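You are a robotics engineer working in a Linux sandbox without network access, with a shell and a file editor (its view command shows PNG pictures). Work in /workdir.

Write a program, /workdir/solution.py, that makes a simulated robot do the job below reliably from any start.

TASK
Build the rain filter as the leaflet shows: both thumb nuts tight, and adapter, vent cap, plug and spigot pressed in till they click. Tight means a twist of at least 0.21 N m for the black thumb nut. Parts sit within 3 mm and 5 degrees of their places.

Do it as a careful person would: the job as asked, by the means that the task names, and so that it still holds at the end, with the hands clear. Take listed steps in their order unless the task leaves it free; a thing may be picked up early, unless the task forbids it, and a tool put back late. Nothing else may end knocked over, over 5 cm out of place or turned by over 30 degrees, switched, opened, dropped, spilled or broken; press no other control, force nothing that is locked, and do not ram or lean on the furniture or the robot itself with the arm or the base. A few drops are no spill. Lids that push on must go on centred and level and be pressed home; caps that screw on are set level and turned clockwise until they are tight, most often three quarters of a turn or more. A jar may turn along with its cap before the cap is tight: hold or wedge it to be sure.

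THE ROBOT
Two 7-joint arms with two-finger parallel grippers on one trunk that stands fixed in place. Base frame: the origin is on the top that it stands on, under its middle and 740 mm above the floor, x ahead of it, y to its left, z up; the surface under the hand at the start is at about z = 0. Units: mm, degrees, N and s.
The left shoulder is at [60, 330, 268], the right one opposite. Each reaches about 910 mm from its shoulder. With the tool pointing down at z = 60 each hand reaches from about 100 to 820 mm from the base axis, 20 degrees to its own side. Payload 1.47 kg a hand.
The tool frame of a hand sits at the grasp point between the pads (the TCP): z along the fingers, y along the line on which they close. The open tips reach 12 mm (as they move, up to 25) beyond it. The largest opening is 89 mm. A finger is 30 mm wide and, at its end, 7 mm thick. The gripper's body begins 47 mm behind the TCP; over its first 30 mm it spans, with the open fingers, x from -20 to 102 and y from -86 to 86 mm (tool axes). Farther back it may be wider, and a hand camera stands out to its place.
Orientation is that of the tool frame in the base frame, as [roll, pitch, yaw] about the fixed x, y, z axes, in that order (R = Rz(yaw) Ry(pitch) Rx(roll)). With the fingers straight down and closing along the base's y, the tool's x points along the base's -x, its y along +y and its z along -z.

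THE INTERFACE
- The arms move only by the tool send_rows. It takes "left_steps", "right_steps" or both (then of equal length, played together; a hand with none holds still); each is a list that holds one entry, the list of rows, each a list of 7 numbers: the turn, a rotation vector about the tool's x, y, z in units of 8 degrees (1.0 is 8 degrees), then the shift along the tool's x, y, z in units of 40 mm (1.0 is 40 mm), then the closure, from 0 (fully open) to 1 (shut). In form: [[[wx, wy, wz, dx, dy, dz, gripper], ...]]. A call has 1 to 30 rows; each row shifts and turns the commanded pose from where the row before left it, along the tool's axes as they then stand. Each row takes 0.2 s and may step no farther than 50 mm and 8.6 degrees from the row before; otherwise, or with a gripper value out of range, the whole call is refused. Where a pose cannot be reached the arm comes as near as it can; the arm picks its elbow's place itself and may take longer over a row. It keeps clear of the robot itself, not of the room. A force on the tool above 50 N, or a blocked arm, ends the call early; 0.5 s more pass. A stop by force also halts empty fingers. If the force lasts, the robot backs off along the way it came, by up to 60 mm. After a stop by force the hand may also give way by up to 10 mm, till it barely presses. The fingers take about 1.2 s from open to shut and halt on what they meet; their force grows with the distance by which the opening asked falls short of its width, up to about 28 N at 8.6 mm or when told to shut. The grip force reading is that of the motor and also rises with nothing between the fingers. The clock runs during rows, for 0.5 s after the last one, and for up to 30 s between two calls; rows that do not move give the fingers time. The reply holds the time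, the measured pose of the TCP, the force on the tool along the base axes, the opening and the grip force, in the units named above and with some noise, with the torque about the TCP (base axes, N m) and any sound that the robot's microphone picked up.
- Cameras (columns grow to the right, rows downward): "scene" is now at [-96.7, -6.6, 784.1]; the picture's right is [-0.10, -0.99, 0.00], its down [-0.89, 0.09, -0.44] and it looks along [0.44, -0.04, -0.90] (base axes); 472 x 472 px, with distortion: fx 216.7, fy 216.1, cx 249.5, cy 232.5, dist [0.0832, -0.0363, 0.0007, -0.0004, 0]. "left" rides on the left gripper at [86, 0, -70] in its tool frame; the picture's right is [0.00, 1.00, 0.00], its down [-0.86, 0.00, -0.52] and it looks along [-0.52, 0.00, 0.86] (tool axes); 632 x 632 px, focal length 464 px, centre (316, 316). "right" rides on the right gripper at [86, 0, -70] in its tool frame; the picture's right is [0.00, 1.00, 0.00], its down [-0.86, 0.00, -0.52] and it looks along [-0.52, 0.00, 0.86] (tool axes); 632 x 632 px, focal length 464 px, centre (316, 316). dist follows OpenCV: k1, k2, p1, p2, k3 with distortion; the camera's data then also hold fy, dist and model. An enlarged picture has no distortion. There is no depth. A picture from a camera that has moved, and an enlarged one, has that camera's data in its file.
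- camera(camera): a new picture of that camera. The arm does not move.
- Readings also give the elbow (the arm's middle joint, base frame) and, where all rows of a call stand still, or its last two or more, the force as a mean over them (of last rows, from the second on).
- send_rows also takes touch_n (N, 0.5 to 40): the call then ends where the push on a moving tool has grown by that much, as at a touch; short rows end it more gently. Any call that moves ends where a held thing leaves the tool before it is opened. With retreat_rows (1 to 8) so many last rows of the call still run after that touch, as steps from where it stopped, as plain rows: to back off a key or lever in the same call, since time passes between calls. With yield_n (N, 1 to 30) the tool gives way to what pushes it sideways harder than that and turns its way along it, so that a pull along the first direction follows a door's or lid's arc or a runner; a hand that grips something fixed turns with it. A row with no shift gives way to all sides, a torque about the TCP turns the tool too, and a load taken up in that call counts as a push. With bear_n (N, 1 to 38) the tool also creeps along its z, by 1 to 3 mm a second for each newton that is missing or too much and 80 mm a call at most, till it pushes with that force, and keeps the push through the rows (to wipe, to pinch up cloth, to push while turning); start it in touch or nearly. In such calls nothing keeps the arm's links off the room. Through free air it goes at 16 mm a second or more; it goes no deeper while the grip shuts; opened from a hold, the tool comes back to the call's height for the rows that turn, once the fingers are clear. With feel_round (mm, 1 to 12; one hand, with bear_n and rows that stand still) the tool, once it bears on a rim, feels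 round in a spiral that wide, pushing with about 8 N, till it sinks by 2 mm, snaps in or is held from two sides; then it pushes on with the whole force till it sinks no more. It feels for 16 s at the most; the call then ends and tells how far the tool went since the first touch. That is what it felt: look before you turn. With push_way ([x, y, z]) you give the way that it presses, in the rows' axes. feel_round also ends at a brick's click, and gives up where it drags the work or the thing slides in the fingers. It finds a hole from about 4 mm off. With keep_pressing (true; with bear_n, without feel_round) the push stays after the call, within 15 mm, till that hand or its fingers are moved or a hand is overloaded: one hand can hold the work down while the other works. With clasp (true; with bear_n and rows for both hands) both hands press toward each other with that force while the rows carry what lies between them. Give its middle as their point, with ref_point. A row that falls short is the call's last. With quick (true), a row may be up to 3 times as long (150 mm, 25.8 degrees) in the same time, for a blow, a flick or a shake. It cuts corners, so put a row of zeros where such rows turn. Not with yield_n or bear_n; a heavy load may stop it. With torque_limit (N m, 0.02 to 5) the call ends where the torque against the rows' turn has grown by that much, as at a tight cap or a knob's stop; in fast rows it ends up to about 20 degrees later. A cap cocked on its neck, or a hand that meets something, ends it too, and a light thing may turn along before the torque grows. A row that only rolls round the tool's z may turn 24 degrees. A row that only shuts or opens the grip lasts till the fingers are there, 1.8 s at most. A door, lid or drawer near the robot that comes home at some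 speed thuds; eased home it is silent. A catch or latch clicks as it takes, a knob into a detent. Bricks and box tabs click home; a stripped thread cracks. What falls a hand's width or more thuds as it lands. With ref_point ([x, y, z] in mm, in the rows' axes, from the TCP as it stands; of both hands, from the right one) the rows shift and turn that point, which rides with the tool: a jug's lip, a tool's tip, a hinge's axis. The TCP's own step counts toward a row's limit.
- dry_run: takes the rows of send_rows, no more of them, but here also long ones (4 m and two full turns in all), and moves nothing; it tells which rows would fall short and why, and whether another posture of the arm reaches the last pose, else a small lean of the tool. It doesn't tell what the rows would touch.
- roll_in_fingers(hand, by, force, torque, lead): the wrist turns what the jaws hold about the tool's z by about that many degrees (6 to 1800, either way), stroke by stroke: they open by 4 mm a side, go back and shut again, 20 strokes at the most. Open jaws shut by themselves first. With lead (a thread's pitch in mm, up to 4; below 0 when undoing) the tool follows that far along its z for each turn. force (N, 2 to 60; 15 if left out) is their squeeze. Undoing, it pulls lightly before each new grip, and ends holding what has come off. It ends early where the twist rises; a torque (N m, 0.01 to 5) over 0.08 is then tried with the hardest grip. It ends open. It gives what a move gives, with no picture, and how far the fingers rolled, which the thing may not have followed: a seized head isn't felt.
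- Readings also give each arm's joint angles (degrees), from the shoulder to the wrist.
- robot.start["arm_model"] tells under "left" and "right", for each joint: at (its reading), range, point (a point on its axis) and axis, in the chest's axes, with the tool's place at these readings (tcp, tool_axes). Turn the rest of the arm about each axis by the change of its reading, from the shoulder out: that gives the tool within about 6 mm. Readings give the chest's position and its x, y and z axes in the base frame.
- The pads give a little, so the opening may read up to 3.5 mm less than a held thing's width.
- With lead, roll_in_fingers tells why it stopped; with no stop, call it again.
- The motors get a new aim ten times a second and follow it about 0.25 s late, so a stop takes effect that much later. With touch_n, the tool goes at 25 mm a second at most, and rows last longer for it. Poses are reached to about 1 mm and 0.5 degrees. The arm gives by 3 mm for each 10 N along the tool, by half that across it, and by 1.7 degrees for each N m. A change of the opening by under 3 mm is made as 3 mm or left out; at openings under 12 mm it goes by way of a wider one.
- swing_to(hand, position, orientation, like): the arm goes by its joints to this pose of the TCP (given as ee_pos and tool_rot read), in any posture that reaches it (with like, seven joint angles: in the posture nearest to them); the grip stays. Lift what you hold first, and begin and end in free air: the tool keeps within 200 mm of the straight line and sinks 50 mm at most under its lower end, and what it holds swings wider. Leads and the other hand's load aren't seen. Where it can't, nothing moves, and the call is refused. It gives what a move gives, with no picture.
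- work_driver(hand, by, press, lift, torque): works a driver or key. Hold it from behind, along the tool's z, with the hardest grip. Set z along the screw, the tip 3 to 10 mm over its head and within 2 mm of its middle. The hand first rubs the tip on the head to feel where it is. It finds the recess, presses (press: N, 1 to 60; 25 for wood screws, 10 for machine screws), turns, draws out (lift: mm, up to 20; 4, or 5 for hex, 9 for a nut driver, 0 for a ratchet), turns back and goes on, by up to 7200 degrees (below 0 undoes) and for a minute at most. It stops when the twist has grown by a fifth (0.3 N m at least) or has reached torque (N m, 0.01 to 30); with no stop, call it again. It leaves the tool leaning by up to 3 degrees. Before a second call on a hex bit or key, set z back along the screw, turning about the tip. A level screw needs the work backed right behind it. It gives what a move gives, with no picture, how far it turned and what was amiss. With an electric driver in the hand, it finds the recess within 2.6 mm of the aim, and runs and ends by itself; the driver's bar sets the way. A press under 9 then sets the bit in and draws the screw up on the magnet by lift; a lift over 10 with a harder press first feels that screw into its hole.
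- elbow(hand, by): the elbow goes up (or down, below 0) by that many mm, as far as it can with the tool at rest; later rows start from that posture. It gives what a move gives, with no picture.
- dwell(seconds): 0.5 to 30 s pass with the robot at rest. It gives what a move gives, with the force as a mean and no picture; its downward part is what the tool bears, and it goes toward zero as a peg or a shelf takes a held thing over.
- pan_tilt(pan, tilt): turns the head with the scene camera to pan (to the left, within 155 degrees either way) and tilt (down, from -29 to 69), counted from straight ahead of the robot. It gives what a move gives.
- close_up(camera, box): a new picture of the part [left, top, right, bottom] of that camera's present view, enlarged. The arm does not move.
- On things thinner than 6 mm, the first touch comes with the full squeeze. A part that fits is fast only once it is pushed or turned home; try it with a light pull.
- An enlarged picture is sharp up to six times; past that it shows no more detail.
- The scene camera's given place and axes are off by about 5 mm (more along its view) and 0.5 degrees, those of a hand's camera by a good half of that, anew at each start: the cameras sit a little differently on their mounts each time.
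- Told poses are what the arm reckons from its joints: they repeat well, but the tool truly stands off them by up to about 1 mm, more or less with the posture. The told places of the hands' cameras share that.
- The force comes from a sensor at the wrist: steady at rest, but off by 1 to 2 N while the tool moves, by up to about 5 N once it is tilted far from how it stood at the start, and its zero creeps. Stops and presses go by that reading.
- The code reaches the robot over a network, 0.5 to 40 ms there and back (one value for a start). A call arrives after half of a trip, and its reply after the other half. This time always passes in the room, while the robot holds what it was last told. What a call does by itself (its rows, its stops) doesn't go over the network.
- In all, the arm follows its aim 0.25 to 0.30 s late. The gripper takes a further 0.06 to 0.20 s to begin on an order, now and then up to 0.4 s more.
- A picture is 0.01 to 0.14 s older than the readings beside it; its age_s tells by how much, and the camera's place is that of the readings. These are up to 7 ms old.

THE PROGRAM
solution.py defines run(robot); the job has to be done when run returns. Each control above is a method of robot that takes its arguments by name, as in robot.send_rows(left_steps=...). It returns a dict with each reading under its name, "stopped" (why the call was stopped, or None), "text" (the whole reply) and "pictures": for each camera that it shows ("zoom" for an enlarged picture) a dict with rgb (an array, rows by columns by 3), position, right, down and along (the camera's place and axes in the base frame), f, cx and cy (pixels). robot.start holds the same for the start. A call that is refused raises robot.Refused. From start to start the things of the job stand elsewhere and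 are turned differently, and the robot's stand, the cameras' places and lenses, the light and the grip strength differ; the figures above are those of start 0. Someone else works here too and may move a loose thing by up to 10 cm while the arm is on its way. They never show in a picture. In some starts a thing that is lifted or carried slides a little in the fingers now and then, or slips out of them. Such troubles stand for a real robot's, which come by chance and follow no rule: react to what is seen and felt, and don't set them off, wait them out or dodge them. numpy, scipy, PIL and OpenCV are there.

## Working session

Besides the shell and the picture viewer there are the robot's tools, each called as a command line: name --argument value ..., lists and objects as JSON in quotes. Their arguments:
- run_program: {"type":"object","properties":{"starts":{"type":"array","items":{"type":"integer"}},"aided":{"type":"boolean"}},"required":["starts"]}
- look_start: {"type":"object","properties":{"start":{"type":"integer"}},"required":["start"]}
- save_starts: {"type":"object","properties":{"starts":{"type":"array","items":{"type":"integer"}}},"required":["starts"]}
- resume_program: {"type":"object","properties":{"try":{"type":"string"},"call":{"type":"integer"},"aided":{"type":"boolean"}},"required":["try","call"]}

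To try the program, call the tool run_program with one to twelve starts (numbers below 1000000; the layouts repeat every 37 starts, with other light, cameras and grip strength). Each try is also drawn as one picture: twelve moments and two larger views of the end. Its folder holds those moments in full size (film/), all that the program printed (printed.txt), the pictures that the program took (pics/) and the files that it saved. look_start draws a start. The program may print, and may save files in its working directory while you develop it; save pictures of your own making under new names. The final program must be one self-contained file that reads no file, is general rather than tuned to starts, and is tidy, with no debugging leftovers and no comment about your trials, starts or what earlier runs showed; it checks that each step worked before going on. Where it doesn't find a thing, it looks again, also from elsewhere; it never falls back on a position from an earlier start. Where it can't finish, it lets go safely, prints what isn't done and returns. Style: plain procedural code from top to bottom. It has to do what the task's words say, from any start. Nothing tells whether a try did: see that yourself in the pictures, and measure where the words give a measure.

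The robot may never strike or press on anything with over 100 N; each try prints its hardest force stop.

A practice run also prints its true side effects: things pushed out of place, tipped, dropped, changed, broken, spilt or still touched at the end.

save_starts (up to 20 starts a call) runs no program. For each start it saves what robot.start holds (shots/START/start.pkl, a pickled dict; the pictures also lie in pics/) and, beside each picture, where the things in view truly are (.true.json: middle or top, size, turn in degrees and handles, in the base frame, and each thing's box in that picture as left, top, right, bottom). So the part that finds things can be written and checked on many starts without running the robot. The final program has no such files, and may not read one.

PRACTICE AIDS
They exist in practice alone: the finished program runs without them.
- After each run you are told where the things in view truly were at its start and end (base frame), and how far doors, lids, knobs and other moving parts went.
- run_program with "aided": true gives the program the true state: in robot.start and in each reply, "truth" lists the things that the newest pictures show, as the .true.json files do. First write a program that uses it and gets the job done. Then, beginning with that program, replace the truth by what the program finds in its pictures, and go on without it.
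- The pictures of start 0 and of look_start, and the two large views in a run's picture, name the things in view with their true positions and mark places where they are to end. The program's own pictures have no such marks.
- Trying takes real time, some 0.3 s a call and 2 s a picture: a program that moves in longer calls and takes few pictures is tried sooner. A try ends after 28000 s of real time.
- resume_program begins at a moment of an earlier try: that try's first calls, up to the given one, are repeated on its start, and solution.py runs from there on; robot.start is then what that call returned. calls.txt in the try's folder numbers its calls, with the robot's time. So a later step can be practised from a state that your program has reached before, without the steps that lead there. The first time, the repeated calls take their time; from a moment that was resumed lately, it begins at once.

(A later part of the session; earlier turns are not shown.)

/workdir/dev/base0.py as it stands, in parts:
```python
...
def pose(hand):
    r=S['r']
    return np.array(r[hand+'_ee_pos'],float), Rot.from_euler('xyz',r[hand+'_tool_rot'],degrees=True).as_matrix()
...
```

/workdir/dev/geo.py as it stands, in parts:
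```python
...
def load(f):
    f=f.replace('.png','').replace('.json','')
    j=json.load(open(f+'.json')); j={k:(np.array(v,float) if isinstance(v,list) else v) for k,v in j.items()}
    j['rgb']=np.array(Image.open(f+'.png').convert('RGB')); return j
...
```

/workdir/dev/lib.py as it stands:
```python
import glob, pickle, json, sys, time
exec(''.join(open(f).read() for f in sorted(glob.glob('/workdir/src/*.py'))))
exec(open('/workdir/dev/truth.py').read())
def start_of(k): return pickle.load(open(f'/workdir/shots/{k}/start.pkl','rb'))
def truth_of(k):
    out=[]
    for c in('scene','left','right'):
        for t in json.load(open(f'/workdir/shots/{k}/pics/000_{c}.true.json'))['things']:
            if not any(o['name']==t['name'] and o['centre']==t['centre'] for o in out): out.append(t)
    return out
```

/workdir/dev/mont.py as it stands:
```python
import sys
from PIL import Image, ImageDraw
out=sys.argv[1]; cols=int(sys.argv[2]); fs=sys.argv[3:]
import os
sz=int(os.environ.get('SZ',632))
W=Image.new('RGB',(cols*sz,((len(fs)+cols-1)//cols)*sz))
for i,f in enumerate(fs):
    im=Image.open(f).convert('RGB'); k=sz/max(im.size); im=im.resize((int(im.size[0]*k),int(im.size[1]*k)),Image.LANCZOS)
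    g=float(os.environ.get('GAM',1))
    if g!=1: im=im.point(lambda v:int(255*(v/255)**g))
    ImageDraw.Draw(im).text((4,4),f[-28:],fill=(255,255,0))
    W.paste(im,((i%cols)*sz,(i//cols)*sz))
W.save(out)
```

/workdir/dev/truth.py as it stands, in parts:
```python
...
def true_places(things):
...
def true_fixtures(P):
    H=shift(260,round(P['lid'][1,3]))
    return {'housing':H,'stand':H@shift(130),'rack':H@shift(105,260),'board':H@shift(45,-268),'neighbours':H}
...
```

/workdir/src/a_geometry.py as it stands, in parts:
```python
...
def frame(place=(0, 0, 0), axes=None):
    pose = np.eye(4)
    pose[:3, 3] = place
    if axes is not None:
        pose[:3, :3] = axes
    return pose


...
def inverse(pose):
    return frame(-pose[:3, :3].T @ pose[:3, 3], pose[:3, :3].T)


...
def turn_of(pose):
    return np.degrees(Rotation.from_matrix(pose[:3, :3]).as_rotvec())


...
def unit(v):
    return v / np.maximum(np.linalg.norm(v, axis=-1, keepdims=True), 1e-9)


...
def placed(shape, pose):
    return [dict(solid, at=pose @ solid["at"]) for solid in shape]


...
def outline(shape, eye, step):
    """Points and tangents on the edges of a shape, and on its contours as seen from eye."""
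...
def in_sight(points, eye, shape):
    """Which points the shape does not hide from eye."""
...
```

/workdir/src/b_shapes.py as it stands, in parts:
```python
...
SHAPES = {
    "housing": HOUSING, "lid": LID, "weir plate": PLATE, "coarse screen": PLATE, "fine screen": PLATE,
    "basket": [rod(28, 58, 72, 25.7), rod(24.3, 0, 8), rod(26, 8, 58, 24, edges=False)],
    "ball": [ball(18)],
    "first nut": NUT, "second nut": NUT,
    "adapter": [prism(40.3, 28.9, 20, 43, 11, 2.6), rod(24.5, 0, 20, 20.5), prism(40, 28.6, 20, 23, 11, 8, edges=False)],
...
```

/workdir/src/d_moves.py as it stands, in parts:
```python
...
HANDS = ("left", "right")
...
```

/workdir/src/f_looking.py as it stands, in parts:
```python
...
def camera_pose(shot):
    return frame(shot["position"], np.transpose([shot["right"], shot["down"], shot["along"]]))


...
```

run_program --starts '[3,7,14,16,19,25,27,29,31,34,4,13]' --aided true

```text
start 3: the program ran to its end; ended at 94 s after 73 calls; force stops 0; side effects: none; picture: runs/014_start3/film.png
truly, at the start (base frame, mm): weir plate middle [365.0, 200.0, 44.0], turned -90.0 degrees; coarse screen middle [365.0, 158.0, 44.0], turned -90.0 degrees; fine screen middle [365.0, 242.0, 44.0], turned -90.0 degrees; leaf basket middle [245.0, 186.0, 36.0], turned -49.0 degrees; float ball middle [403.0, -346.0, 26.0], turned 54.0 degrees; filter lid middle [390.0, -60.0, 64.0], turned -90.0 degrees; black thumb nut middle [485.0, -14.0, 8.0], turned -40.0 degrees; black thumb nut middle [31.0, -163.0, 8.0], turned -15.0 degrees; downspout adapter middle [13.0, 120.0, 22.0], turned 59.0 degrees; vent cap middle [207.0, -409.0, 14.0], turned -78.0 degrees; drain plug middle [311.0, -334.0, 21.0], turned -92.0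 degrees; hose spigot middle [233.0, -364.0, 25.0], turned -90.0 degrees; filter leaflet middle [630.0, -22.0, 133.0], turned -92.0 degrees; folded crew t-shirt middle [359.0, 488.0, 29.0], turned -89.0 degrees
truly, at the end (base frame, mm): weir plate middle [365.0, 200.0, 44.0], turned -90.0 degrees; coarse screen middle [365.0, 158.0, 44.0], turned -90.0 degrees; fine screen middle [365.0, 242.0, 44.0], turned -90.0 degrees; leaf basket middle [245.0, 186.0, 36.0], turned -49.0 degrees; float ball middle [403.0, -346.0, 26.0], turned 54.0 degrees; filter lid middle [390.0, -60.0, 64.0], turned -90.0 degrees; black thumb nut middle [485.0, -14.0, 8.0], turned -40.0 degrees; black thumb nut middle [31.0, -163.0, 8.0], turned -15.0 degrees; downspout adapter middle [13.0, 120.0, 22.0], turned 59.0 degrees; vent cap middle [207.0, -409.0, 14.0], turned -78.0 degrees; drain plug middle [311.0, -334.0, 21.0], turned -92.0 degrees; hose spigot middle [233.0, -364.0, 25.0], turned -90.0 degrees; cracked roller middle [245.0, -550.0, 20.0], turned -90.0 degrees; brass thumb nut middle [250.0, -685.0, 113.0], turned -90.0 degrees; steel roller middle [250.0, -685.0, 78.0], turned 90.0 degrees; nylon roller middle [250.0, -685.0, 44.0], turned 90.0 degrees
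right -450 True
right -150 True
left 450 True
left 150 True
230 210 True left 51
40 210 True left 56
-160 210 True left 60
-160 -50 True left 64
40 -50 True left 67
230 -50 True left 71
230 -320 True left 75
40 -320 True left 79
-160 -320 True right 94

start 7: the program ran to its end; ended at 92 s after 73 calls; force stops 0; side effects: none; picture: runs/014_start7/film.png
truly, at the start (base frame, mm): weir plate middle [365.0, 100.0, 44.0], turned -90.0 degrees; coarse screen middle [365.0, 58.0, 44.0], turned -90.0 degrees; fine screen middle [365.0, 142.0, 44.0], turned -90.0 degrees; leaf basket middle [144.0, 148.0, 36.0], turned 142.0 degrees; float ball middle [455.0, -367.0, 18.0], turned 169.0 degrees; filter lid middle [390.0, -160.0, 64.0], turned -90.0 degrees; black thumb nut middle [357.0, -311.0, 8.0], turned -13.0 degrees; black thumb nut middle [491.0, -488.0, 8.0], turned 61.0 degrees; downspout adapter middle [200.0, -15.0, 22.0], turned 123.0 degrees; vent cap middle [150.0, -187.0, 10.0], turned 156.0 degrees; drain plug middle [263.0, -440.0, 21.0], turned 81.0 degrees; hose spigot middle [233.0, -464.0, 25.0], turned -90.0 degrees; filter leaflet middle [594.0, -84.0, 133.0], turned -81.0 degrees; folded crew t-shirt middle [358.0, 388.0, 29.0], turned -89.0 degrees; folded crew t-shirt middle [366.0, 391.0, 9.0], turned -91.0 degrees
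truly, at the end (base frame, mm): weir plate middle [365.0, 100.0, 44.0], turned -90.0 degrees; coarse screen middle [365.0, 58.0, 44.0], turned -90.0 degrees; fine screen middle [365.0, 142.0, 44.0], turned -90.0 degrees; leaf basket middle [144.0, 148.0, 36.0], turned 142.0 degrees; float ball middle [455.0, -367.0, 18.0], turned 169.0 degrees; filter lid middle [390.0, -160.0, 64.0], turned -90.0 degrees; black thumb nut middle [357.0, -311.0, 8.0], turned -13.0 degrees; black thumb nut middle [491.0, -488.0, 8.0], turned 61.0 degrees; downspout adapter middle [200.0, -15.0, 22.0], turned 123.0 degrees; vent cap middle [150.0, -187.0, 10.0], turned 156.0 degrees; drain plug middle [263.0, -440.0, 21.0], turned 81.0 degrees; hose spigot middle [233.0, -464.0, 25.0], turned -90.0 degrees; cracked roller middle [245.0, -650.0, 20.0], turned -90.0 degrees; brass thumb nut middle [250.0, -785.0, 113.0], turned -90.0 degrees; steel roller middle [250.0, -785.0, 78.0], turned 90.0 degrees; nylon roller middle [250.0, -785.0, 44.0], turned 90.0 degrees
right -450 True
right -150 True
left 450 True
left 150 True
230 210 True left 50
40 210 True left 54
-160 210 True left 58
-160 -50 True left 62
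40 -50 True left 65
230 -50 True left 69
230 -320 True left 72
40 -320 True left 77
-160 -320 True right 92

start 14: the program ran to its end; ended at 92 s after 73 calls; force stops 0; side effects: none; picture: runs/014_start14/film.png
truly, at the start (base frame, mm): weir plate middle [365.0, 200.0, 44.0], turned -90.0 degrees; coarse screen middle [365.0, 158.0, 44.0], turned -90.0 degrees; fine screen middle [365.0, 242.0, 44.0], turned -90.0 degrees; leaf basket middle [97.0, -7.0, 36.0], turned -75.0 degrees; float ball middle [459.0, -246.0, 18.0], turned 167.0 degrees; filter lid middle [390.0, -60.0, 64.0], turned -90.0 degrees; black thumb nut middle [164.0, -198.0, 8.0], turned 4.0 degrees; black thumb nut middle [496.0, -338.0, 8.0], turned -81.0 degrees; downspout adapter middle [480.0, 3.0, 22.0], turned -108.0 degrees; vent cap middle [214.0, -215.0, 10.0], turned 102.0 degrees; drain plug middle [350.0, -319.0, 21.0], turned -59.0 degrees; hose spigot middle [262.0, -330.0, 21.0], turned -85.0 degrees; filter leaflet middle [644.0, -60.0, 133.0], turned -90.0 degrees; cracked roller middle [245.0, -550.0, 20.0], turned -90.0 degrees
truly, at the end (base frame, mm): weir plate middle [365.0, 200.0, 44.0], turned -90.0 degrees; coarse screen middle [365.0, 158.0, 44.0], turned -90.0 degrees; fine screen middle [365.0, 242.0, 44.0], turned -90.0 degrees; leaf basket middle [97.0, -7.0, 36.0], turned -75.0 degrees; float ball middle [459.0, -246.0, 18.0], turned 167.0 degrees; filter lid middle [390.0, -60.0, 64.0], turned -90.0 degrees; black thumb nut middle [164.0, -198.0, 8.0], turned 4.0 degrees; black thumb nut middle [496.0, -338.0, 8.0], turned -81.0 degrees; downspout adapter middle [480.0, 3.0, 22.0], turned -108.0 degrees; vent cap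 middle [214.0, -215.0, 10.0], turned 102.0 degrees; drain plug middle [350.0, -319.0, 21.0], turned -59.0 degrees; hose spigot middle [262.0, -330.0, 21.0], turned -85.0 degrees; cracked roller middle [245.0, -550.0, 20.0], turned -90.0 degrees; steel roller middle [250.0, -770.0, 78.0], turned 90.0 degrees
right -450 True
right -150 True
left 450 True
left 150 True
230 210 True left 49
40 210 True left 53
-160 210 True left 56
-160 -50 True left 60
40 -50 True left 64
230 -50 True left 67
230 -320 True left 71
40 -320 True left 74
-160 -320 True right 92

start 16: the program ran to its end; ended at 79 s after 69 calls; force stops 0; side effects: none; picture: runs/014_start16/film.png
truly, at the start (base frame, mm): weir plate middle [365.0, 700.0, 44.0], turned -90.0 degrees; coarse screen middle [365.0, 658.0, 44.0], turned -90.0 degrees; fine screen middle [365.0, 742.0, 44.0], turned -90.0 degrees; leaf basket middle [57.0, 610.0, 36.0], turned -15.0 degrees; float ball middle [476.0, 376.0, 18.0], turned -4.0 degrees; filter lid middle [390.0, 440.0, 64.0], turned -90.0 degrees; black thumb nut middle [76.0, 101.0, 8.0], turned 128.0 degrees; black thumb nut middle [466.0, 171.0, 8.0], turned 86.0 degrees; downspout adapter middle [247.0, 683.0, 22.0], turned -152.0 degrees; vent cap middle [311.0, 49.0, 10.0], turned -140.0 degrees; drain plug middle [306.0, 167.0, 21.0], turned -95.0 degrees; hose spigot middle [239.0, 168.0, 21.0], turned -95.0 degrees; brass thumb nut middle [250.0, -185.0, 113.0], turned -90.0 degrees; cracked roller middle [245.0, -50.0, 20.0], turned -90.0 degrees; steel roller middle [250.0, -185.0, 78.0], turned 90.0 degrees; nylon roller middle [250.0, -185.0, 44.0], turned 90.0 degrees
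truly, at the end (base frame, mm): weir plate middle [365.0, 700.0, 44.0], turned -90.0 degrees; coarse screen middle [365.0, 658.0, 44.0], turned -90.0 degrees; fine screen middle [365.0, 742.0, 44.0], turned -90.0 degrees; float ball middle [476.0, 376.0, 18.0], turned -4.0 degrees; filter lid middle [390.0, 440.0, 64.0], turned -90.0 degrees; black thumb nut middle [76.0, 101.0, 8.0], turned 128.0 degrees; black thumb nut middle [466.0, 171.0, 8.0], turned 86.0 degrees; downspout adapter middle [247.0, 683.0, 22.0], turned -152.0 degrees; vent cap middle [311.0, 49.0, 10.0], turned -140.0 degrees; drain plug middle [306.0, 167.0, 21.0], turned -95.0 degrees; hose spigot middle [239.0, 168.0, 21.0], turned -95.0 degrees; cracked roller middle [245.0, -50.0, 20.0], turned -90.0 degrees; brass thumb nut middle [250.0, -185.0, 113.0], turned -90.0 degrees; steel roller middle [250.0, -185.0, 78.0], turned 90.0 degrees; nylon roller middle [250.0, -185.0, 44.0], turned 90.0 degrees
right -450 True
right -150 True
left 450 True
left 150 True
230 210 True left 45
40 210 True left 49
-160 210 True left 52
-160 -50 True left 56
40 -50 True left 64
230 -50 True left 67
230 -320 True left 71
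40 -320 True left 75
-160 -320 True left 79

start 19: the program ran to its end; ended at 75 s after 69 calls; force stops 0; side effects: none; picture: runs/014_start19/film.png
truly, at the start (base frame, mm): weir plate middle [365.0, 400.0, 44.0], turned -90.0 degrees; coarse screen middle [365.0, 358.0, 44.0], turned -90.0 degrees; fine screen middle [365.0, 442.0, 44.0], turned -90.0 degrees; leaf basket middle [121.0, 108.0, 36.0], turned 174.0 degrees; float ball middle [459.0, 181.0, 18.0], turned 143.0 degrees; filter lid middle [390.0, 140.0, 64.0], turned -90.0 degrees; black thumb nut middle [399.0, -193.0, 16.0], turned 86.0 degrees; black thumb nut middle [478.0, -34.0, 8.0], turned 50.0 degrees; downspout adapter middle [184.0, 407.0, 22.0], turned -61.0 degrees; vent cap middle [246.0, -32.0, 13.0], turned 46.0 degrees; drain plug middle [244.0, -115.0, 21.0], turned -85.0 degrees; hose spigot middle [233.0, -164.0, 25.0], turned -90.0 degrees; filter leaflet middle [628.0, 102.0, 133.0], turned -92.0 degrees; cracked roller middle [245.0, -350.0, 20.0], turned -90.0 degrees
truly, at the end (base frame, mm): weir plate middle [365.0, 400.0, 44.0], turned -90.0 degrees; coarse screen middle [365.0, 358.0, 44.0], turned -90.0 degrees; fine screen middle [365.0, 442.0, 44.0], turned -90.0 degrees; leaf basket middle [121.0, 108.0, 36.0], turned 174.0 degrees; filter lid middle [390.0, 140.0, 64.0], turned -90.0 degrees; black thumb nut middle [399.0, -193.0, 16.0], turned 86.0 degrees; black thumb nut middle [478.0, -34.0, 8.0], turned 50.0 degrees; downspout adapter middle [184.0, 407.0, 22.0], turned -61.0 degrees; vent cap middle [246.0, -32.0, 13.0], turned 46.0 degrees; drain plug middle [244.0, -115.0, 21.0], turned -85.0 degrees; hose spigot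 middle [233.0, -164.0, 25.0], turned -90.0 degrees; cracked roller middle [245.0, -350.0, 20.0], turned -90.0 degrees; brass thumb nut middle [250.0, -485.0, 113.0], turned -90.0 degrees; steel roller middle [250.0, -485.0, 78.0], turned 90.0 degrees; nylon roller middle [250.0, -485.0, 44.0], turned 90.0 degrees
right -450 True
right -150 True
left 450 True
left 150 True
230 210 True left 43
40 210 True left 48
-160 210 True left 51
-160 -50 True left 56
40 -50 True left 59
230 -50 True left 63
230 -320 True left 68
40 -320 True left 72
-160 -320 True left 75

start 25: the program ran to its end; ended at 91 s after 68 calls; force stops 0; side effects: none; picture: runs/014_start25/film.png
truly, at the start (base frame, mm): weir plate middle [365.0, -100.0, 44.0], turned -90.0 degrees; coarse screen middle [365.0, -142.0, 44.0], turned -90.0 degrees; fine screen middle [365.0, -58.0, 44.0], turned -90.0 degrees; leaf basket middle [184.0, -79.0, 36.0], turned -78.0 degrees; float ball middle [339.0, -734.0, 18.0], turned -149.0 degrees; filter lid middle [390.0, -360.0, 64.0], turned -90.0 degrees; black thumb nut middle [116.0, -637.0, 8.0], turned -87.0 degrees; black thumb nut middle [464.0, -734.0, 8.0], turned -115.0 degrees; downspout adapter middle [151.0, -186.0, 22.0], turned -53.0 degrees; vent cap middle [383.0, -514.0, 10.0], turned 53.0 degrees; drain plug middle [304.0, -628.0, 21.0], turned -71.0 degrees; hose spigot middle [240.0, -640.0, 21.0], turned -88.0 degrees; folded crew t-shirt middle [359.0, 188.0, 29.0], turned -89.0 degrees; folded crew t-shirt middle [366.0, 191.0, 9.0], turned -91.0 degrees; filter leaflet middle [562.0, -353.0, 133.0], turned -92.0 degrees; brass thumb nut middle [250.0, -985.0, 113.0], turned -90.0 degrees
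truly, at the end (base frame, mm): weir plate middle [365.0, -100.0, 44.0], turned -90.0 degrees; coarse screen middle [365.0, -142.0, 44.0], turned -90.0 degrees; fine screen middle [365.0, -58.0, 44.0], turned -90.0 degrees; leaf basket middle [184.0, -79.0, 36.0], turned -78.0 degrees; float ball middle [339.0, -734.0, 18.0], turned -149.0 degrees; filter lid middle [390.0, -360.0, 64.0], turned -90.0 degrees; black thumb nut middle [116.0, -637.0, 8.0], turned -87.0 degrees; black thumb nut middle [464.0, -734.0, 8.0], turned -115.0 degrees; downspout adapter middle [151.0, -186.0, 22.0], turned -53.0 degrees; vent cap middle [383.0, -514.0, 10.0], turned 53.0 degrees; drain plug middle [304.0, -628.0, 21.0], turned -71.0 degrees; hose spigot middle [240.0, -640.0, 21.0], turned -88.0 degrees; cracked roller middle [245.0, -850.0, 20.0], turned -90.0 degrees
right -450 True
right -150 True
left 450 True
left 150 True
230 210 True left 47
40 210 True left 51
-160 210 True left 54
-160 -50 True right 72
40 -50 True right 75
230 -50 True right 78
230 -320 True right 83
40 -320 True right 86
-160 -320 True right 91

start 27: the program ran to its end; ended at 77 s after 66 calls; force stops 0; side effects: none; picture: runs/014_start27/film.png
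truly, at the start (base frame, mm): weir plate middle [365.0, 400.0, 44.0], turned -90.0 degrees; coarse screen middle [365.0, 358.0, 44.0], turned -90.0 degrees; fine screen middle [365.0, 442.0, 44.0], turned -90.0 degrees; leaf basket middle [119.0, 126.0, 36.0], turned -128.0 degrees; float ball middle [463.0, -176.0, 18.0], turned -166.0 degrees; filter lid middle [390.0, 140.0, 64.0], turned -90.0 degrees; black thumb nut middle [371.0, -165.0, 16.0], turned -49.0 degrees; black thumb nut middle [171.0, 14.0, 8.0], turned 88.0 degrees; vent cap middle [238.0, -37.0, 12.0], turned 142.0 degrees; drain plug middle [327.0, -114.0, 21.0], turned -94.0 degrees; hose spigot middle [256.0, -132.0, 21.0], turned -79.0 degrees; filter leaflet middle [573.0, 238.0, 133.0], turned -84.0 degrees; folded crew t-shirt middle [359.0, 688.0, 29.0], turned -89.0 degrees; folded crew t-shirt middle [366.0, 691.0, 9.0], turned -91.0 degrees
truly, at the end (base frame, mm): weir plate middle [365.0, 400.0, 44.0], turned -90.0 degrees; coarse screen middle [365.0, 358.0, 44.0], turned -90.0 degrees; fine screen middle [365.0, 442.0, 44.0], turned -90.0 degrees; leaf basket middle [119.0, 126.0, 36.0], turned -128.0 degrees; filter lid middle [390.0, 140.0, 64.0], turned -90.0 degrees; black thumb nut middle [171.0, 14.0, 8.0], turned 88.0 degrees; vent cap middle [238.0, -37.0, 12.0], turned 142.0 degrees; drain plug middle [327.0, -114.0, 21.0], turned -94.0 degrees; hose spigot middle [256.0, -132.0, 21.0], turned -79.0 degrees; cracked roller middle [245.0, -350.0, 20.0], turned -90.0 degrees; brass thumb nut middle [250.0, -485.0, 113.0], turned -90.0 degrees; steel roller middle [250.0, -485.0, 78.0], turned 90.0 degrees; nylon roller middle [250.0, -485.0, 44.0], turned 90.0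 degrees
right -450 True
right -150 True
left 450 True
left 150 True
230 210 True left 45
40 210 True left 50
-160 210 True left 53
-160 -50 True left 58
40 -50 True left 62
230 -50 True left 66
230 -320 True left 70
40 -320 True left 74
-160 -320 True left 77

start 29: the program ran to its end; ended at 76 s after 68 calls; force stops 0; side effects: none; picture: runs/014_start29/film.png
truly, at the start (base frame, mm): weir plate middle [365.0, 300.0, 44.0], turned -90.0 degrees; coarse screen middle [365.0, 258.0, 44.0], turned -90.0 degrees; fine screen middle [365.0, 342.0, 44.0], turned -90.0 degrees; leaf basket middle [18.0, 198.0, 36.0], turned 102.0 degrees; float ball middle [290.0, -331.0, 18.0], turned -33.0 degrees; filter lid middle [390.0, 40.0, 64.0], turned -90.0 degrees; black thumb nut middle [112.0, 6.0, 8.0], turned 77.0 degrees; black thumb nut middle [360.0, -127.0, 8.0], turned -64.0 degrees; downspout adapter middle [247.0, 300.0, 22.0], turned -89.0 degrees; vent cap middle [20.0, -164.0, 10.0], turned 82.0 degrees; drain plug middle [283.0, -208.0, 21.0], turned -105.0 degrees; hose spigot middle [261.0, -264.0, 24.0], turned -90.0 degrees; folded crew t-shirt middle [358.0, 588.0, 29.0], turned -89.0 degrees; folded crew t-shirt middle [365.0, 591.0, 9.0], turned -91.0 degrees; filter leaflet middle [610.0, -82.0, 133.0], turned -85.0 degrees
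truly, at the end (base frame, mm): weir plate middle [365.0, 300.0, 44.0], turned -90.0 degrees; coarse screen middle [365.0, 258.0, 44.0], turned -90.0 degrees; fine screen middle [365.0, 342.0, 44.0], turned -90.0 degrees; leaf basket middle [18.0, 198.0, 36.0], turned 102.0 degrees; float ball middle [290.0, -331.0, 18.0], turned -33.0 degrees; filter lid middle [390.0, 40.0, 64.0], turned -90.0 degrees; black thumb nut middle [112.0, 6.0, 8.0], turned 77.0 degrees; black thumb nut middle [360.0, -127.0, 8.0], turned -64.0 degrees; downspout adapter middle [247.0, 300.0, 22.0], turned -89.0 degrees; vent cap middle [20.0, -164.0, 10.0], turned 82.0 degrees; drain plug middle [283.0, -208.0, 21.0], turned -105.0 degrees; hose spigot middle [261.0, -264.0, 24.0], turned -90.0 degrees; cracked roller middle [245.0, -450.0, 20.0], turned -90.0 degrees; brass thumb nut middle [250.0, -585.0, 113.0], turned -90.0 degrees; steel roller middle [250.0, -585.0, 78.0], turned 90.0 degrees; nylon roller middle [250.0, -585.0, 44.0], turned 90.0 degrees
right -450 True
right -150 True
left 450 True
left 150 True
230 210 True left 44
40 210 True left 48
-160 210 True left 53
-160 -50 True left 57
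40 -50 True left 60
230 -50 True left 64
230 -320 True left 67
40 -320 True left 72
-160 -320 True left 76

start 31: the program ran to its end; ended at 71 s after 60 calls; force stops 0; side effects: none; picture: runs/014_start31/film.png
truly, at the start (base frame, mm): weir plate middle [365.0, 300.0, 44.0], turned -90.0 degrees; coarse screen middle [365.0, 258.0, 44.0], turned -90.0 degrees; fine screen middle [365.0, 342.0, 44.0], turned -90.0 degrees; leaf basket middle [471.0, 287.0, 36.0], turned -88.0 degrees; float ball middle [150.0, -84.0, 18.0], turned -102.0 degrees; filter lid middle [390.0, 40.0, 64.0], turned -90.0 degrees; black thumb nut middle [139.0, -149.0, 8.0], turned 94.0 degrees; black thumb nut middle [416.0, -308.0, 9.0], turned 43.0 degrees; downspout adapter middle [218.0, 266.0, 22.0], turned -68.0 degrees; vent cap middle [481.0, -63.0, 10.0], turned -148.0 degrees; drain plug middle [286.0, -216.0, 21.0], turned -92.0 degrees; hose spigot middle [233.0, -264.0, 25.0], turned -90.0 degrees; filter leaflet middle [630.0, 25.0, 133.0], turned -93.0 degrees; folded crew t-shirt middle [358.0, 588.0, 29.0], turned -89.0 degrees
truly, at the end (base frame, mm): weir plate middle [365.0, 300.0, 44.0], turned -90.0 degrees; coarse screen middle [365.0, 258.0, 44.0], turned -90.0 degrees; fine screen middle [365.0, 342.0, 44.0], turned -90.0 degrees; leaf basket middle [471.0, 287.0, 36.0], turned -88.0 degrees; float ball middle [150.0, -84.0, 18.0], turned -102.0 degrees; filter lid middle [390.0, 40.0, 64.0], turned -90.0 degrees; black thumb nut middle [139.0, -149.0, 8.0], turned 94.0 degrees; downspout adapter middle [218.0, 266.0, 22.0], turned -68.0 degrees; vent cap middle [481.0, -63.0, 10.0], turned -148.0 degrees; drain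 plug middle [286.0, -216.0, 21.0], turned -92.0 degrees; hose spigot middle [233.0, -264.0, 25.0], turned -90.0 degrees; cracked roller middle [245.0, -450.0, 20.0], turned -90.0 degrees; brass thumb nut middle [250.0, -585.0, 113.0], turned -90.0 degrees; steel roller middle [250.0, -585.0, 78.0], turned 90.0 degrees; nylon roller middle [250.0, -585.0, 44.0], turned 90.0 degrees
right -450 True
right -150 True
left 450 True
left 150 True
230 210 True left 45
40 210 True left 48
-160 210 True left 52
-160 -50 True left 55
40 -50 True left 58
230 -50 True left 61
230 -320 True left 64
40 -320 True left 68
-160 -320 True left 71

start 34: the program ran to its end; ended at 83 s after 70 calls; force stops 0; side effects: none; picture: runs/014_start34/film.png
truly, at the start (base frame, mm): weir plate middle [365.0, 700.0, 44.0], turned -90.0 degrees; coarse screen middle [365.0, 658.0, 44.0], turned -90.0 degrees; fine screen middle [365.0, 742.0, 44.0], turned -90.0 degrees; float ball middle [478.0, 446.0, 18.0], turned -101.0 degrees; filter lid middle [390.0, 440.0, 64.0], turned -90.0 degrees; black thumb nut middle [144.0, 171.0, 8.0], turned -130.0 degrees; black thumb nut middle [376.0, 289.0, 8.0], turned -165.0 degrees; vent cap middle [28.0, 144.0, 10.0], turned 37.0 degrees; drain plug middle [268.0, 210.0, 22.0], turned -88.0 degrees; hose spigot middle [275.0, 140.0, 21.0], turned -68.0 degrees; brass thumb nut middle [250.0, -185.0, 113.0], turned -90.0 degrees; cracked roller middle [245.0, -50.0, 20.0], turned -90.0 degrees; steel roller middle [250.0, -185.0, 78.0], turned 90.0 degrees; filter leaflet middle [635.0, 382.0, 133.0], turned -87.0 degrees; nylon roller middle [250.0, -185.0, 44.0], turned 90.0 degrees
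truly, at the end (base frame, mm): weir plate middle [365.0, 700.0, 44.0], turned -90.0 degrees; coarse screen middle [365.0, 658.0, 44.0], turned -90.0 degrees; fine screen middle [365.0, 742.0, 44.0], turned -90.0 degrees; leaf basket middle [171.0, 521.0, 36.0], turned -33.0 degrees; float ball middle [478.0, 446.0, 18.0], turned -101.0 degrees; filter lid middle [390.0, 440.0, 64.0], turned -90.0 degrees; black thumb nut middle [144.0, 171.0, 8.0], turned -130.0 degrees; black thumb nut middle [376.0, 289.0, 8.0], turned -165.0 degrees; vent cap middle [28.0, 144.0, 10.0], turned 37.0 degrees; drain plug middle [268.0, 210.0, 22.0], turned -88.0 degrees; hose spigot middle [275.0, 140.0, 21.0], turned -68.0 degrees; cracked roller middle [245.0, -50.0, 20.0], turned -90.0 degrees; brass thumb nut middle [250.0, -185.0, 113.0], turned -90.0 degrees; steel roller middle [250.0, -185.0, 78.0], turned 90.0 degrees; nylon roller middle [250.0, -185.0, 44.0], turned 90.0 degrees; tie bar middle [250.0, -270.0, 99.0], turned -90.0 degrees
right -450 True
right -150 True
left 450 True
left 150 True
230 210 True left 49
40 210 True left 52
-160 210 True left 57
-160 -50 True left 61
40 -50 True left 68
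230 -50 True left 72
230 -320 True left 75
40 -320 True left 80
-160 -320 True left 83

start 4: the program ran to its end; ended at 79 s after 69 calls; force stops 0; side effects: none; picture: runs/014_start4/film.png
truly, at the start (base frame, mm): weir plate middle [365.0, 300.0, 44.0], turned -90.0 degrees; coarse screen middle [365.0, 258.0, 44.0], turned -90.0 degrees; fine screen middle [365.0, 342.0, 44.0], turned -90.0 degrees; leaf basket middle [259.0, 266.0, 36.0], turned -168.0 degrees; float ball middle [186.0, -332.0, 18.0], turned -27.0 degrees; filter lid middle [390.0, 40.0, 64.0], turned -90.0 degrees; black thumb nut middle [133.0, -148.0, 8.0], turned -55.0 degrees; black thumb nut middle [196.0, -128.0, 8.0], turned 40.0 degrees; downspout adapter middle [36.0, 151.0, 22.0], turned 55.0 degrees; vent cap middle [449.0, -109.0, 10.0], turned 25.0 degrees; drain plug middle [267.0, -215.0, 21.0], turned -113.0 degrees; hose spigot middle [342.0, -216.0, 21.0], turned -75.0 degrees; filter leaflet middle [611.0, -28.0, 133.0], turned -90.0 degrees; folded crew t-shirt middle [358.0, 588.0, 29.0], turned -89.0 degrees
truly, at the end (base frame, mm): weir plate middle [365.0, 300.0, 44.0], turned -90.0 degrees; coarse screen middle [365.0, 258.0, 44.0], turned -90.0 degrees; fine screen middle [365.0, 342.0, 44.0], turned -90.0 degrees; leaf basket middle [259.0, 266.0, 36.0], turned -168.0 degrees; float ball middle [186.0, -332.0, 18.0], turned -27.0 degrees; filter lid middle [390.0, 40.0, 64.0], turned -90.0 degrees; black thumb nut middle [133.0, -148.0, 8.0], turned -55.0 degrees; black thumb nut middle [196.0, -128.0, 8.0], turned 40.0 degrees; downspout adapter middle [36.0, 151.0, 22.0], turned 55.0 degrees; vent cap middle [449.0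, -109.0, 10.0], turned 25.0 degrees; drain plug middle [267.0, -215.0, 21.0], turned -113.0 degrees; hose spigot middle [342.0, -216.0, 21.0], turned -75.0 degrees; cracked roller middle [245.0, -450.0, 20.0], turned -90.0 degrees; brass thumb nut middle [250.0, -585.0, 113.0], turned -90.0 degrees; steel roller middle [250.0, -585.0, 78.0], turned 90.0 degrees; nylon roller middle [250.0, -585.0, 44.0], turned 90.0 degrees
right -450 True
right -150 True
left 450 True
left 150 True
230 210 True left 46
40 210 True left 50
-160 210 True left 55
-160 -50 True left 59
40 -50 True left 62
230 -50 True left 66
230 -320 True left 70
40 -320 True left 74
-160 -320 True left 79

start 13: the program ran to its end; ended at 82 s after 70 calls; force stops 0; side effects: none; picture: runs/014_start13/film.png
truly, at the start (base frame, mm): weir plate middle [365.0, 300.0, 44.0], turned -90.0 degrees; coarse screen middle [365.0, 258.0, 44.0], turned -90.0 degrees; fine screen middle [365.0, 342.0, 44.0], turned -90.0 degrees; leaf basket middle [484.0, 326.0, 36.0], turned -83.0 degrees; float ball middle [490.0, -23.0, 18.0], turned -43.0 degrees; filter lid middle [390.0, 40.0, 64.0], turned -90.0 degrees; black thumb nut middle [361.0, -245.0, 16.0], turned 167.0 degrees; black thumb nut middle [162.0, -55.0, 8.0], turned -132.0 degrees; downspout adapter middle [102.0, 188.0, 22.0], turned 174.0 degrees; vent cap middle [185.0, -279.0, 10.0], turned -127.0 degrees; drain plug middle [308.0, -211.0, 21.0], turned -102.0 degrees; hose spigot middle [288.0, -263.0, 22.0], turned -97.0 degrees; filter leaflet middle [630.0, 15.0, 133.0], turned -89.0 degrees; folded crew t-shirt middle [358.0, 588.0, 29.0], turned -89.0 degrees
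truly, at the end (base frame, mm): weir plate middle [365.0, 300.0, 44.0], turned -90.0 degrees; coarse screen middle [365.0, 258.0, 44.0], turned -90.0 degrees; fine screen middle [365.0, 342.0, 44.0], turned -90.0 degrees; leaf basket middle [484.0, 326.0, 36.0], turned -83.0 degrees; float ball middle [490.0, -23.0, 18.0], turned -43.0 degrees; filter lid middle [390.0, 40.0, 64.0], turned -90.0 degrees; black thumb nut middle [361.0, -245.0, 16.0], turned 167.0 degrees; black thumb nut middle [162.0, -55.0, 8.0], turned -132.0 degrees; downspout adapter middle [102.0, 188.0, 22.0], turned 174.0 degrees; vent cap middle [185.0, -279.0, 10.0], turned -127.0 degrees; drain plug middle [308.0, -211.0, 21.0], turned -102.0 degrees; hose spigot middle [288.0, -263.0, 22.0], turned -97.0 degrees; cracked roller middle [245.0, -450.0, 20.0], turned -90.0 degrees; brass thumb nut middle [250.0, -585.0, 113.0], turned -90.0 degrees; steel roller middle [250.0, -585.0, 78.0], turned 90.0 degrees; nylon roller middle [250.0, -585.0, 44.0], turned 90.0 degrees
right -450 True
right -150 True
left 450 True
left 150 True
230 210 True left 49
40 210 True left 53
-160 210 True left 58
-160 -50 True left 62
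40 -50 True left 66
230 -50 True left 69
230 -320 True left 73
40 -320 True left 78
-160 -320 True left 82
```

```bash
cd /workdir; ls runs/014_start3; for k in 3 14 16 25 27 34; do ls runs/014_start$k/pics/*.png | sed -n '12,20p' | tr '\n' ' ' | wc -w; done; GAM=0.8 SZ=300 python3 dev/mont.py v/a.png 6 $(ls runs/014_start3/pics/*.png | sed -n '4,5p;8,9p;12,19p') $(ls runs/014_start34/pics/*.png | sed -n '4,5p;8,9p;12,19p')
```

```text
calls.txt
film
film.png
log.pkl
pics
printed.txt
solution.py
9
9
9
9
9
9
```

View /workdir/v/a.png

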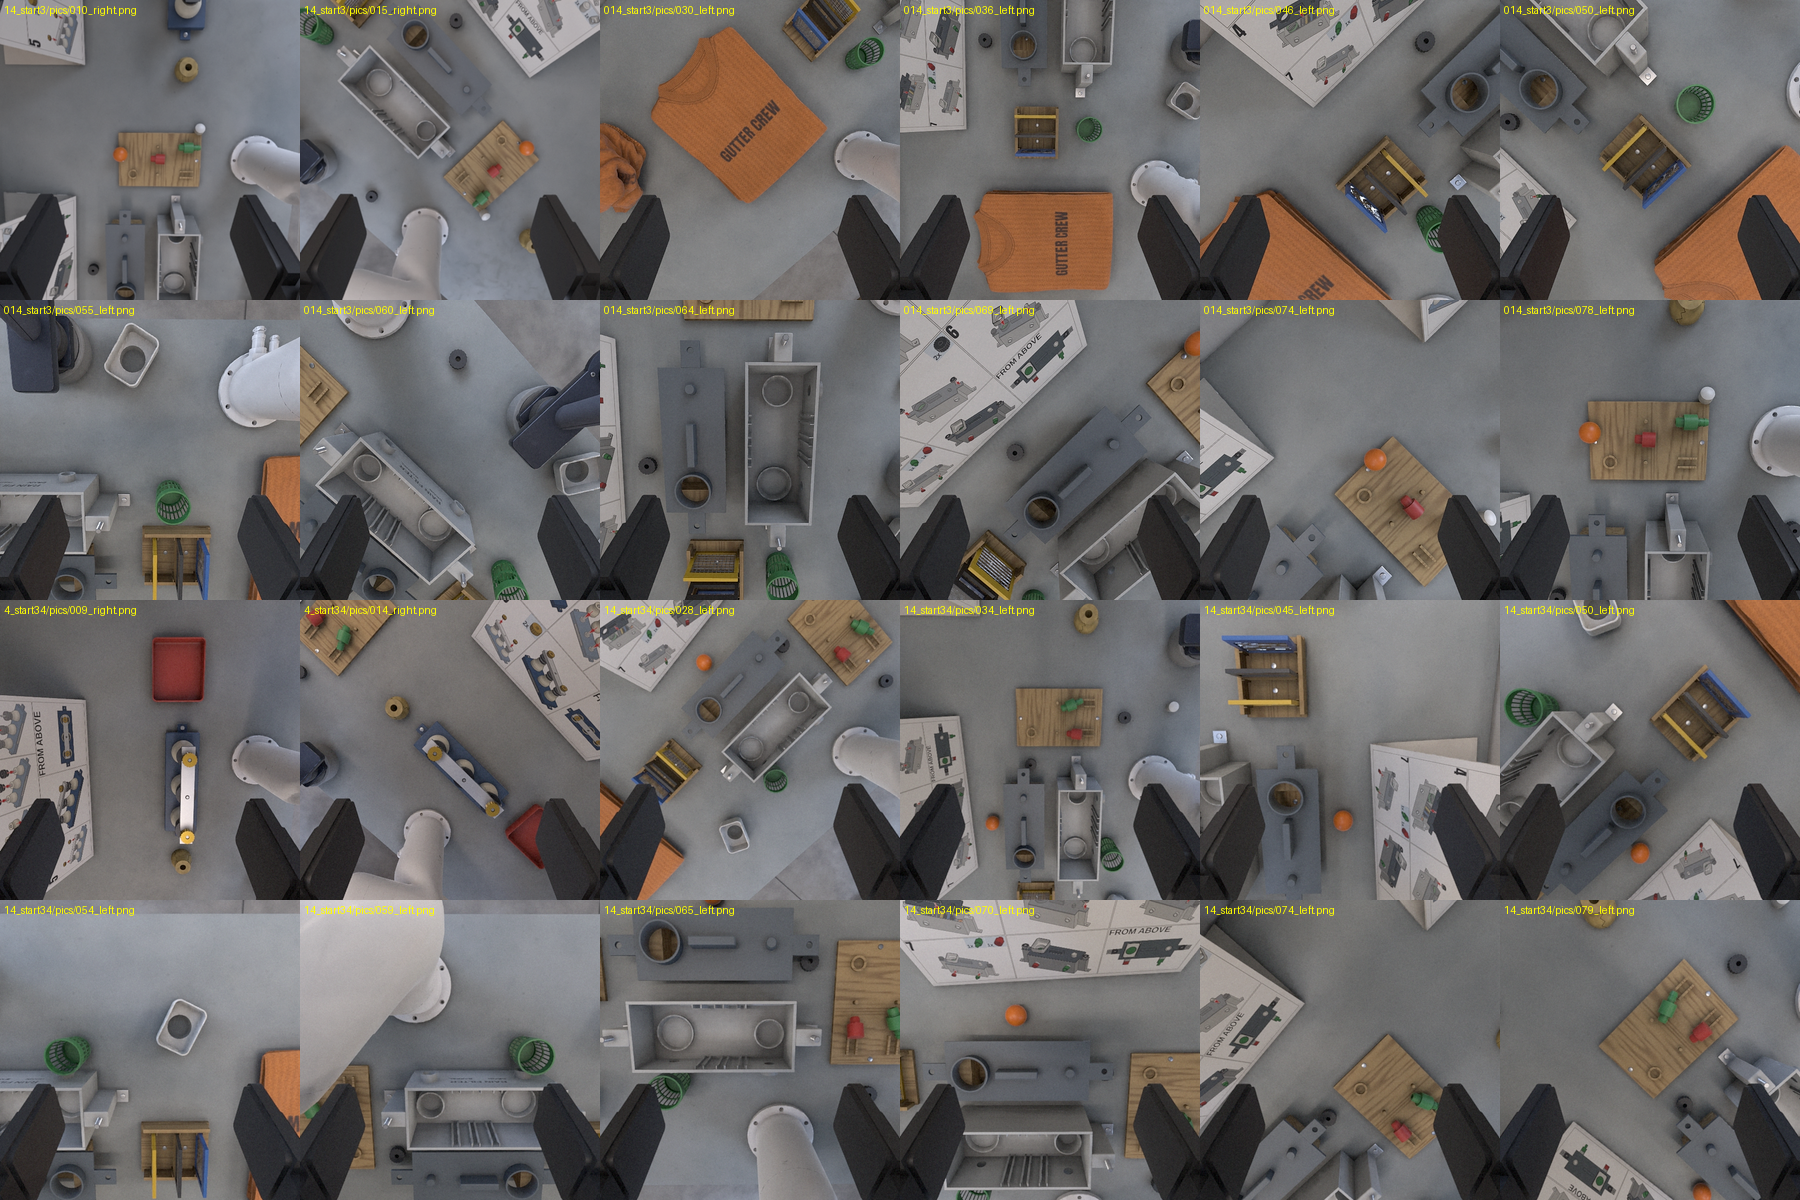

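```bash
cd /workdir && git init -q 2>/dev/null; mv src/f_looking.py src/g_looking.py; cat > src/f_fitting.py <<'E'


# ---------------------------------------------------------------- fitting shapes to pictures

def picture_from(shot, tool_pose, mount, opening):
    logs = np.log(shot["rgb"].astype(np.float32) + 12)
    return SimpleNamespace(logs=cv2.GaussianBlur(logs, (0, 0), 0.8), tool=tool_pose, eye=tool_pose @ mount, opening=opening,
                           f=shot["f"], middle=np.array([shot["cx"], shot["cy"]]) - 0.5, size=np.array(logs.shape[1::-1]))


def project(picture, points):
    local = (points - picture.eye[:3, 3]) @ picture.eye[:3, :3]
    return local[..., :2] / np.maximum(local[..., 2:], 1e-3) * picture.f + picture.middle


def in_picture(picture, pixels):
    return ((pixels > 3) & (pixels < picture.size - 4)).all(-1)


def sample(image, pixels):
    return cv2.remap(image, pixels.astype(np.float32), None, cv2.INTER_LINEAR, borderMode=cv2.BORDER_REPLICATE)


def visible_outline(picture, shape, hiders, step):
    eye = picture.eye[:3, 3]
    points, tangents = outline(shape, eye, step)
    keep = in_picture(picture, project(picture, points))
    keep[keep] = in_sight(points[keep], eye, shape + hiders)
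    return points[keep], tangents[keep]


def edge_profiles(picture, points, tangents, pose, reach):
    """How strong an edge lies at each half pixel across the outline, and how the outline moves with the pose."""
    pixels = project(picture, points)
    along = unit(project(picture, points + 0.1 * tangents) - pixels)
    across = along[:, ::-1] * (-1, 1)
    line = pixels[:, None] + across[:, None] * np.arange(-reach - 0.5, reach + 0.6, 0.5)[:, None]
    values = sum(sample(picture.logs, line + k * along[:, None]) for k in (-2, 0, 2)) / 3
    strength = np.linalg.norm(values[:, 2:] - values[:, :-2], axis=2)
    ways = [np.tile(axis, (len(points), 1)) for axis in pose[:3, :3].T]
    ways += [np.cross(np.radians(axis), points - pose[:3, 3]) for axis in pose[:3, :3].T]
    return strength, np.transpose([((project(picture, points + 0.01 * way) - pixels) * across).sum(1) / 0.01 for way in ways])
E
cat > dev/data.py <<'E'
exec(open('/workdir/dev/lib.py').read())
from PIL import Image
import os
def read_log(run):
    out=[]
    with open(f'/workdir/runs/{run}/log.pkl','rb') as f:
        while True:
            try: out.append(pickle.load(f))
            except EOFError: return out
def shot_of(f):
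    j=json.load(open(f[:-4]+'.json')); j['rgb']=np.array(Image.open(f).convert('RGB')); return j
def pose_of(r,h): return frame(r[h+'_ee_pos'],Rotation.from_euler('xyz',r[h+'_tool_rot'],degrees=True).as_matrix())
def load_run(run):
    log=read_log(run); fs=sorted(f for f in glob.glob(f'/workdir/runs/{run}/pics/*.png') if not os.path.basename(f).startswith('000'))
    st=log[0][3]; told={h:inverse(pose_of(st,h))@camera_pose(json.load(open(f'/workdir/runs/{run}/pics/000_{h}.json'))) for h in HANDS}
    shots=[];now=st;T={}
    for n,name,a,r in log:
        for t in r.get('truth',[]): T.setdefault((t['name'],tuple(np.round(np.array(t['centre'])/8))if 'nut' in t['name'] else 0),t)
        if name=='camera':
            f=fs[len(shots)]; h=a['camera']; s=shot_of(f); s.update(file=f,hand=h,opening=now[h+'_grip_width'],tool=camera_pose(s)@inverse(told[h]),truth=r.get('truth'),n=n,now=now); shots.append(s)
        elif 'time_s' in r and 'left_ee_pos' in r: now=r
    return SimpleNamespace(start=st,told=told,shots=shots,things=list(T.values()),log=log,run=run)
def pic_of(s,mount):
    p=picture_from(s,s['tool'],mount,s['opening']); p.shot=s; return p
def draw(p,shapes,hiders=[],step=2,k=1,gam=0.7,crop=None):
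    im=cv2.resize((255*(p.shot['rgb']/255.)**gam).astype(np.uint8),None,fx=k,fy=k,interpolation=cv2.INTER_CUBIC)
    for i,sh in enumerate(shapes):
        P,t=visible_outline(p,sh,hiders,step)
        for u,v in (project(p,P)+0.5)*k-0.5: cv2.circle(im,(int(round(u)),int(round(v))),1 if k>2 else 0,[(255,0,255),(0,255,255),(255,255,0)][i%3],-1)
    return im
def save(ims,cols,f='/workdir/v/a.png',sz=None):
    if sz: ims=[cv2.resize(i,(sz,sz),interpolation=cv2.INTER_AREA if i.shape[0]>sz else cv2.INTER_CUBIC) for i in ims]
    ims=ims+[ims[0]*0]*(-len(ims)%cols)
    Image.fromarray(np.vstack([np.hstack(ims[i:i+cols]) for i in range(0,len(ims),cols)])).save(f)
SURVEYS=[f'014_start{k}' for k in(3,7,14,16,19,25,27,29,31,34,4,13)]
E
cat > dev/t4.py <<'E'
exec(open('/workdir/dev/data.py').read())
np.set_printoptions(precision=3,suppress=True,linewidth=150)
for run in SURVEYS[:6]:
    d=load_run(run); print(run,[(np.round(d.told[h][:3,3],2),turn_of(d.told[h]).round(2)) for h in HANDS],d.shots[0]['f'],d.shots[5]['f'],[s['opening'] for s in d.shots[:8]])
d=load_run(SURVEYS[0]); P=true_places(d.things); P.update(true_fixtures(P))
ims=[]
for i in(9,12,13,15):
    s=d.shots[i]; p=pic_of(s,d.told[s['hand']]); sh=[placed(SHAPES[n],P[n]) for n in P if n!='neighbours']
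    ims.append(draw(p,sh,sum(sh,[]),k=1.5))
save(ims,2)
E
python3 dev/t4.py
```

```text
014_start3 [(array([ 86.05,   0.05, -71.1 ]), array([-24.39, -24.44,  87.7 ])), (array([ 86.8 ,   0.32, -69.5 ]), array([-24.36, -24.47,  87.64]))] 463.8 463.8 [88.8, 88.8, 49.9, 14.7, 88.8, 88.8, 49.9, 14.7]
014_start7 [(array([ 86.5,   0. , -71.2]), array([-24.38, -24.33,  87.53])), (array([ 86.6,   0.4, -69.5]), array([-24.39, -24.34,  87.55]))] 463.8 463.8 [88.9, 88.9, 49.9, 14.7, 88.9, 88.9, 49.9, 14.7]
014_start14 [(array([ 85.92,   0.25, -70.95]), array([-24.35, -24.44,  87.56])), (array([ 85.98,   0.5 , -69.55]), array([-24.37, -24.37,  87.58]))] 463.8 463.8 [88.7, 88.7, 50.0, 15.0, 88.7, 88.7, 50.0, 15.0]
014_start16 [(array([ 86.2,  -0.3, -70.6]), array([-24.37, -24.38,  87.51])), (array([ 86.3 ,  -0.57, -69.7 ]), array([-24.35, -24.33,  87.56]))] 463.8 463.8 [88.9, 88.9, 50.0, 14.7, 88.9, 88.9, 50.0, 14.7]
014_start19 [(array([ 85.72,  -0.05, -71.15]), array([-24.53, -24.48,  87.55])), (array([ 85.7,   0. , -69.3]), array([-24.52, -24.47,  87.59]))] 463.8 463.8 [88.7, 88.7, 50.0, 14.8, 88.7, 88.7, 50.0, 14.8]
014_start25 [(array([ 86.22,  -0.28, -70.95]), array([-24.32, -24.4 ,  87.48])), (array([ 86.6,  -0.6, -69.5]), array([-24.34, -24.49,  87.52]))] 463.8 463.8 [88.8, 88.8, 50.0, 14.8, 88.8, 88.8, 50.0, 14.8]
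```

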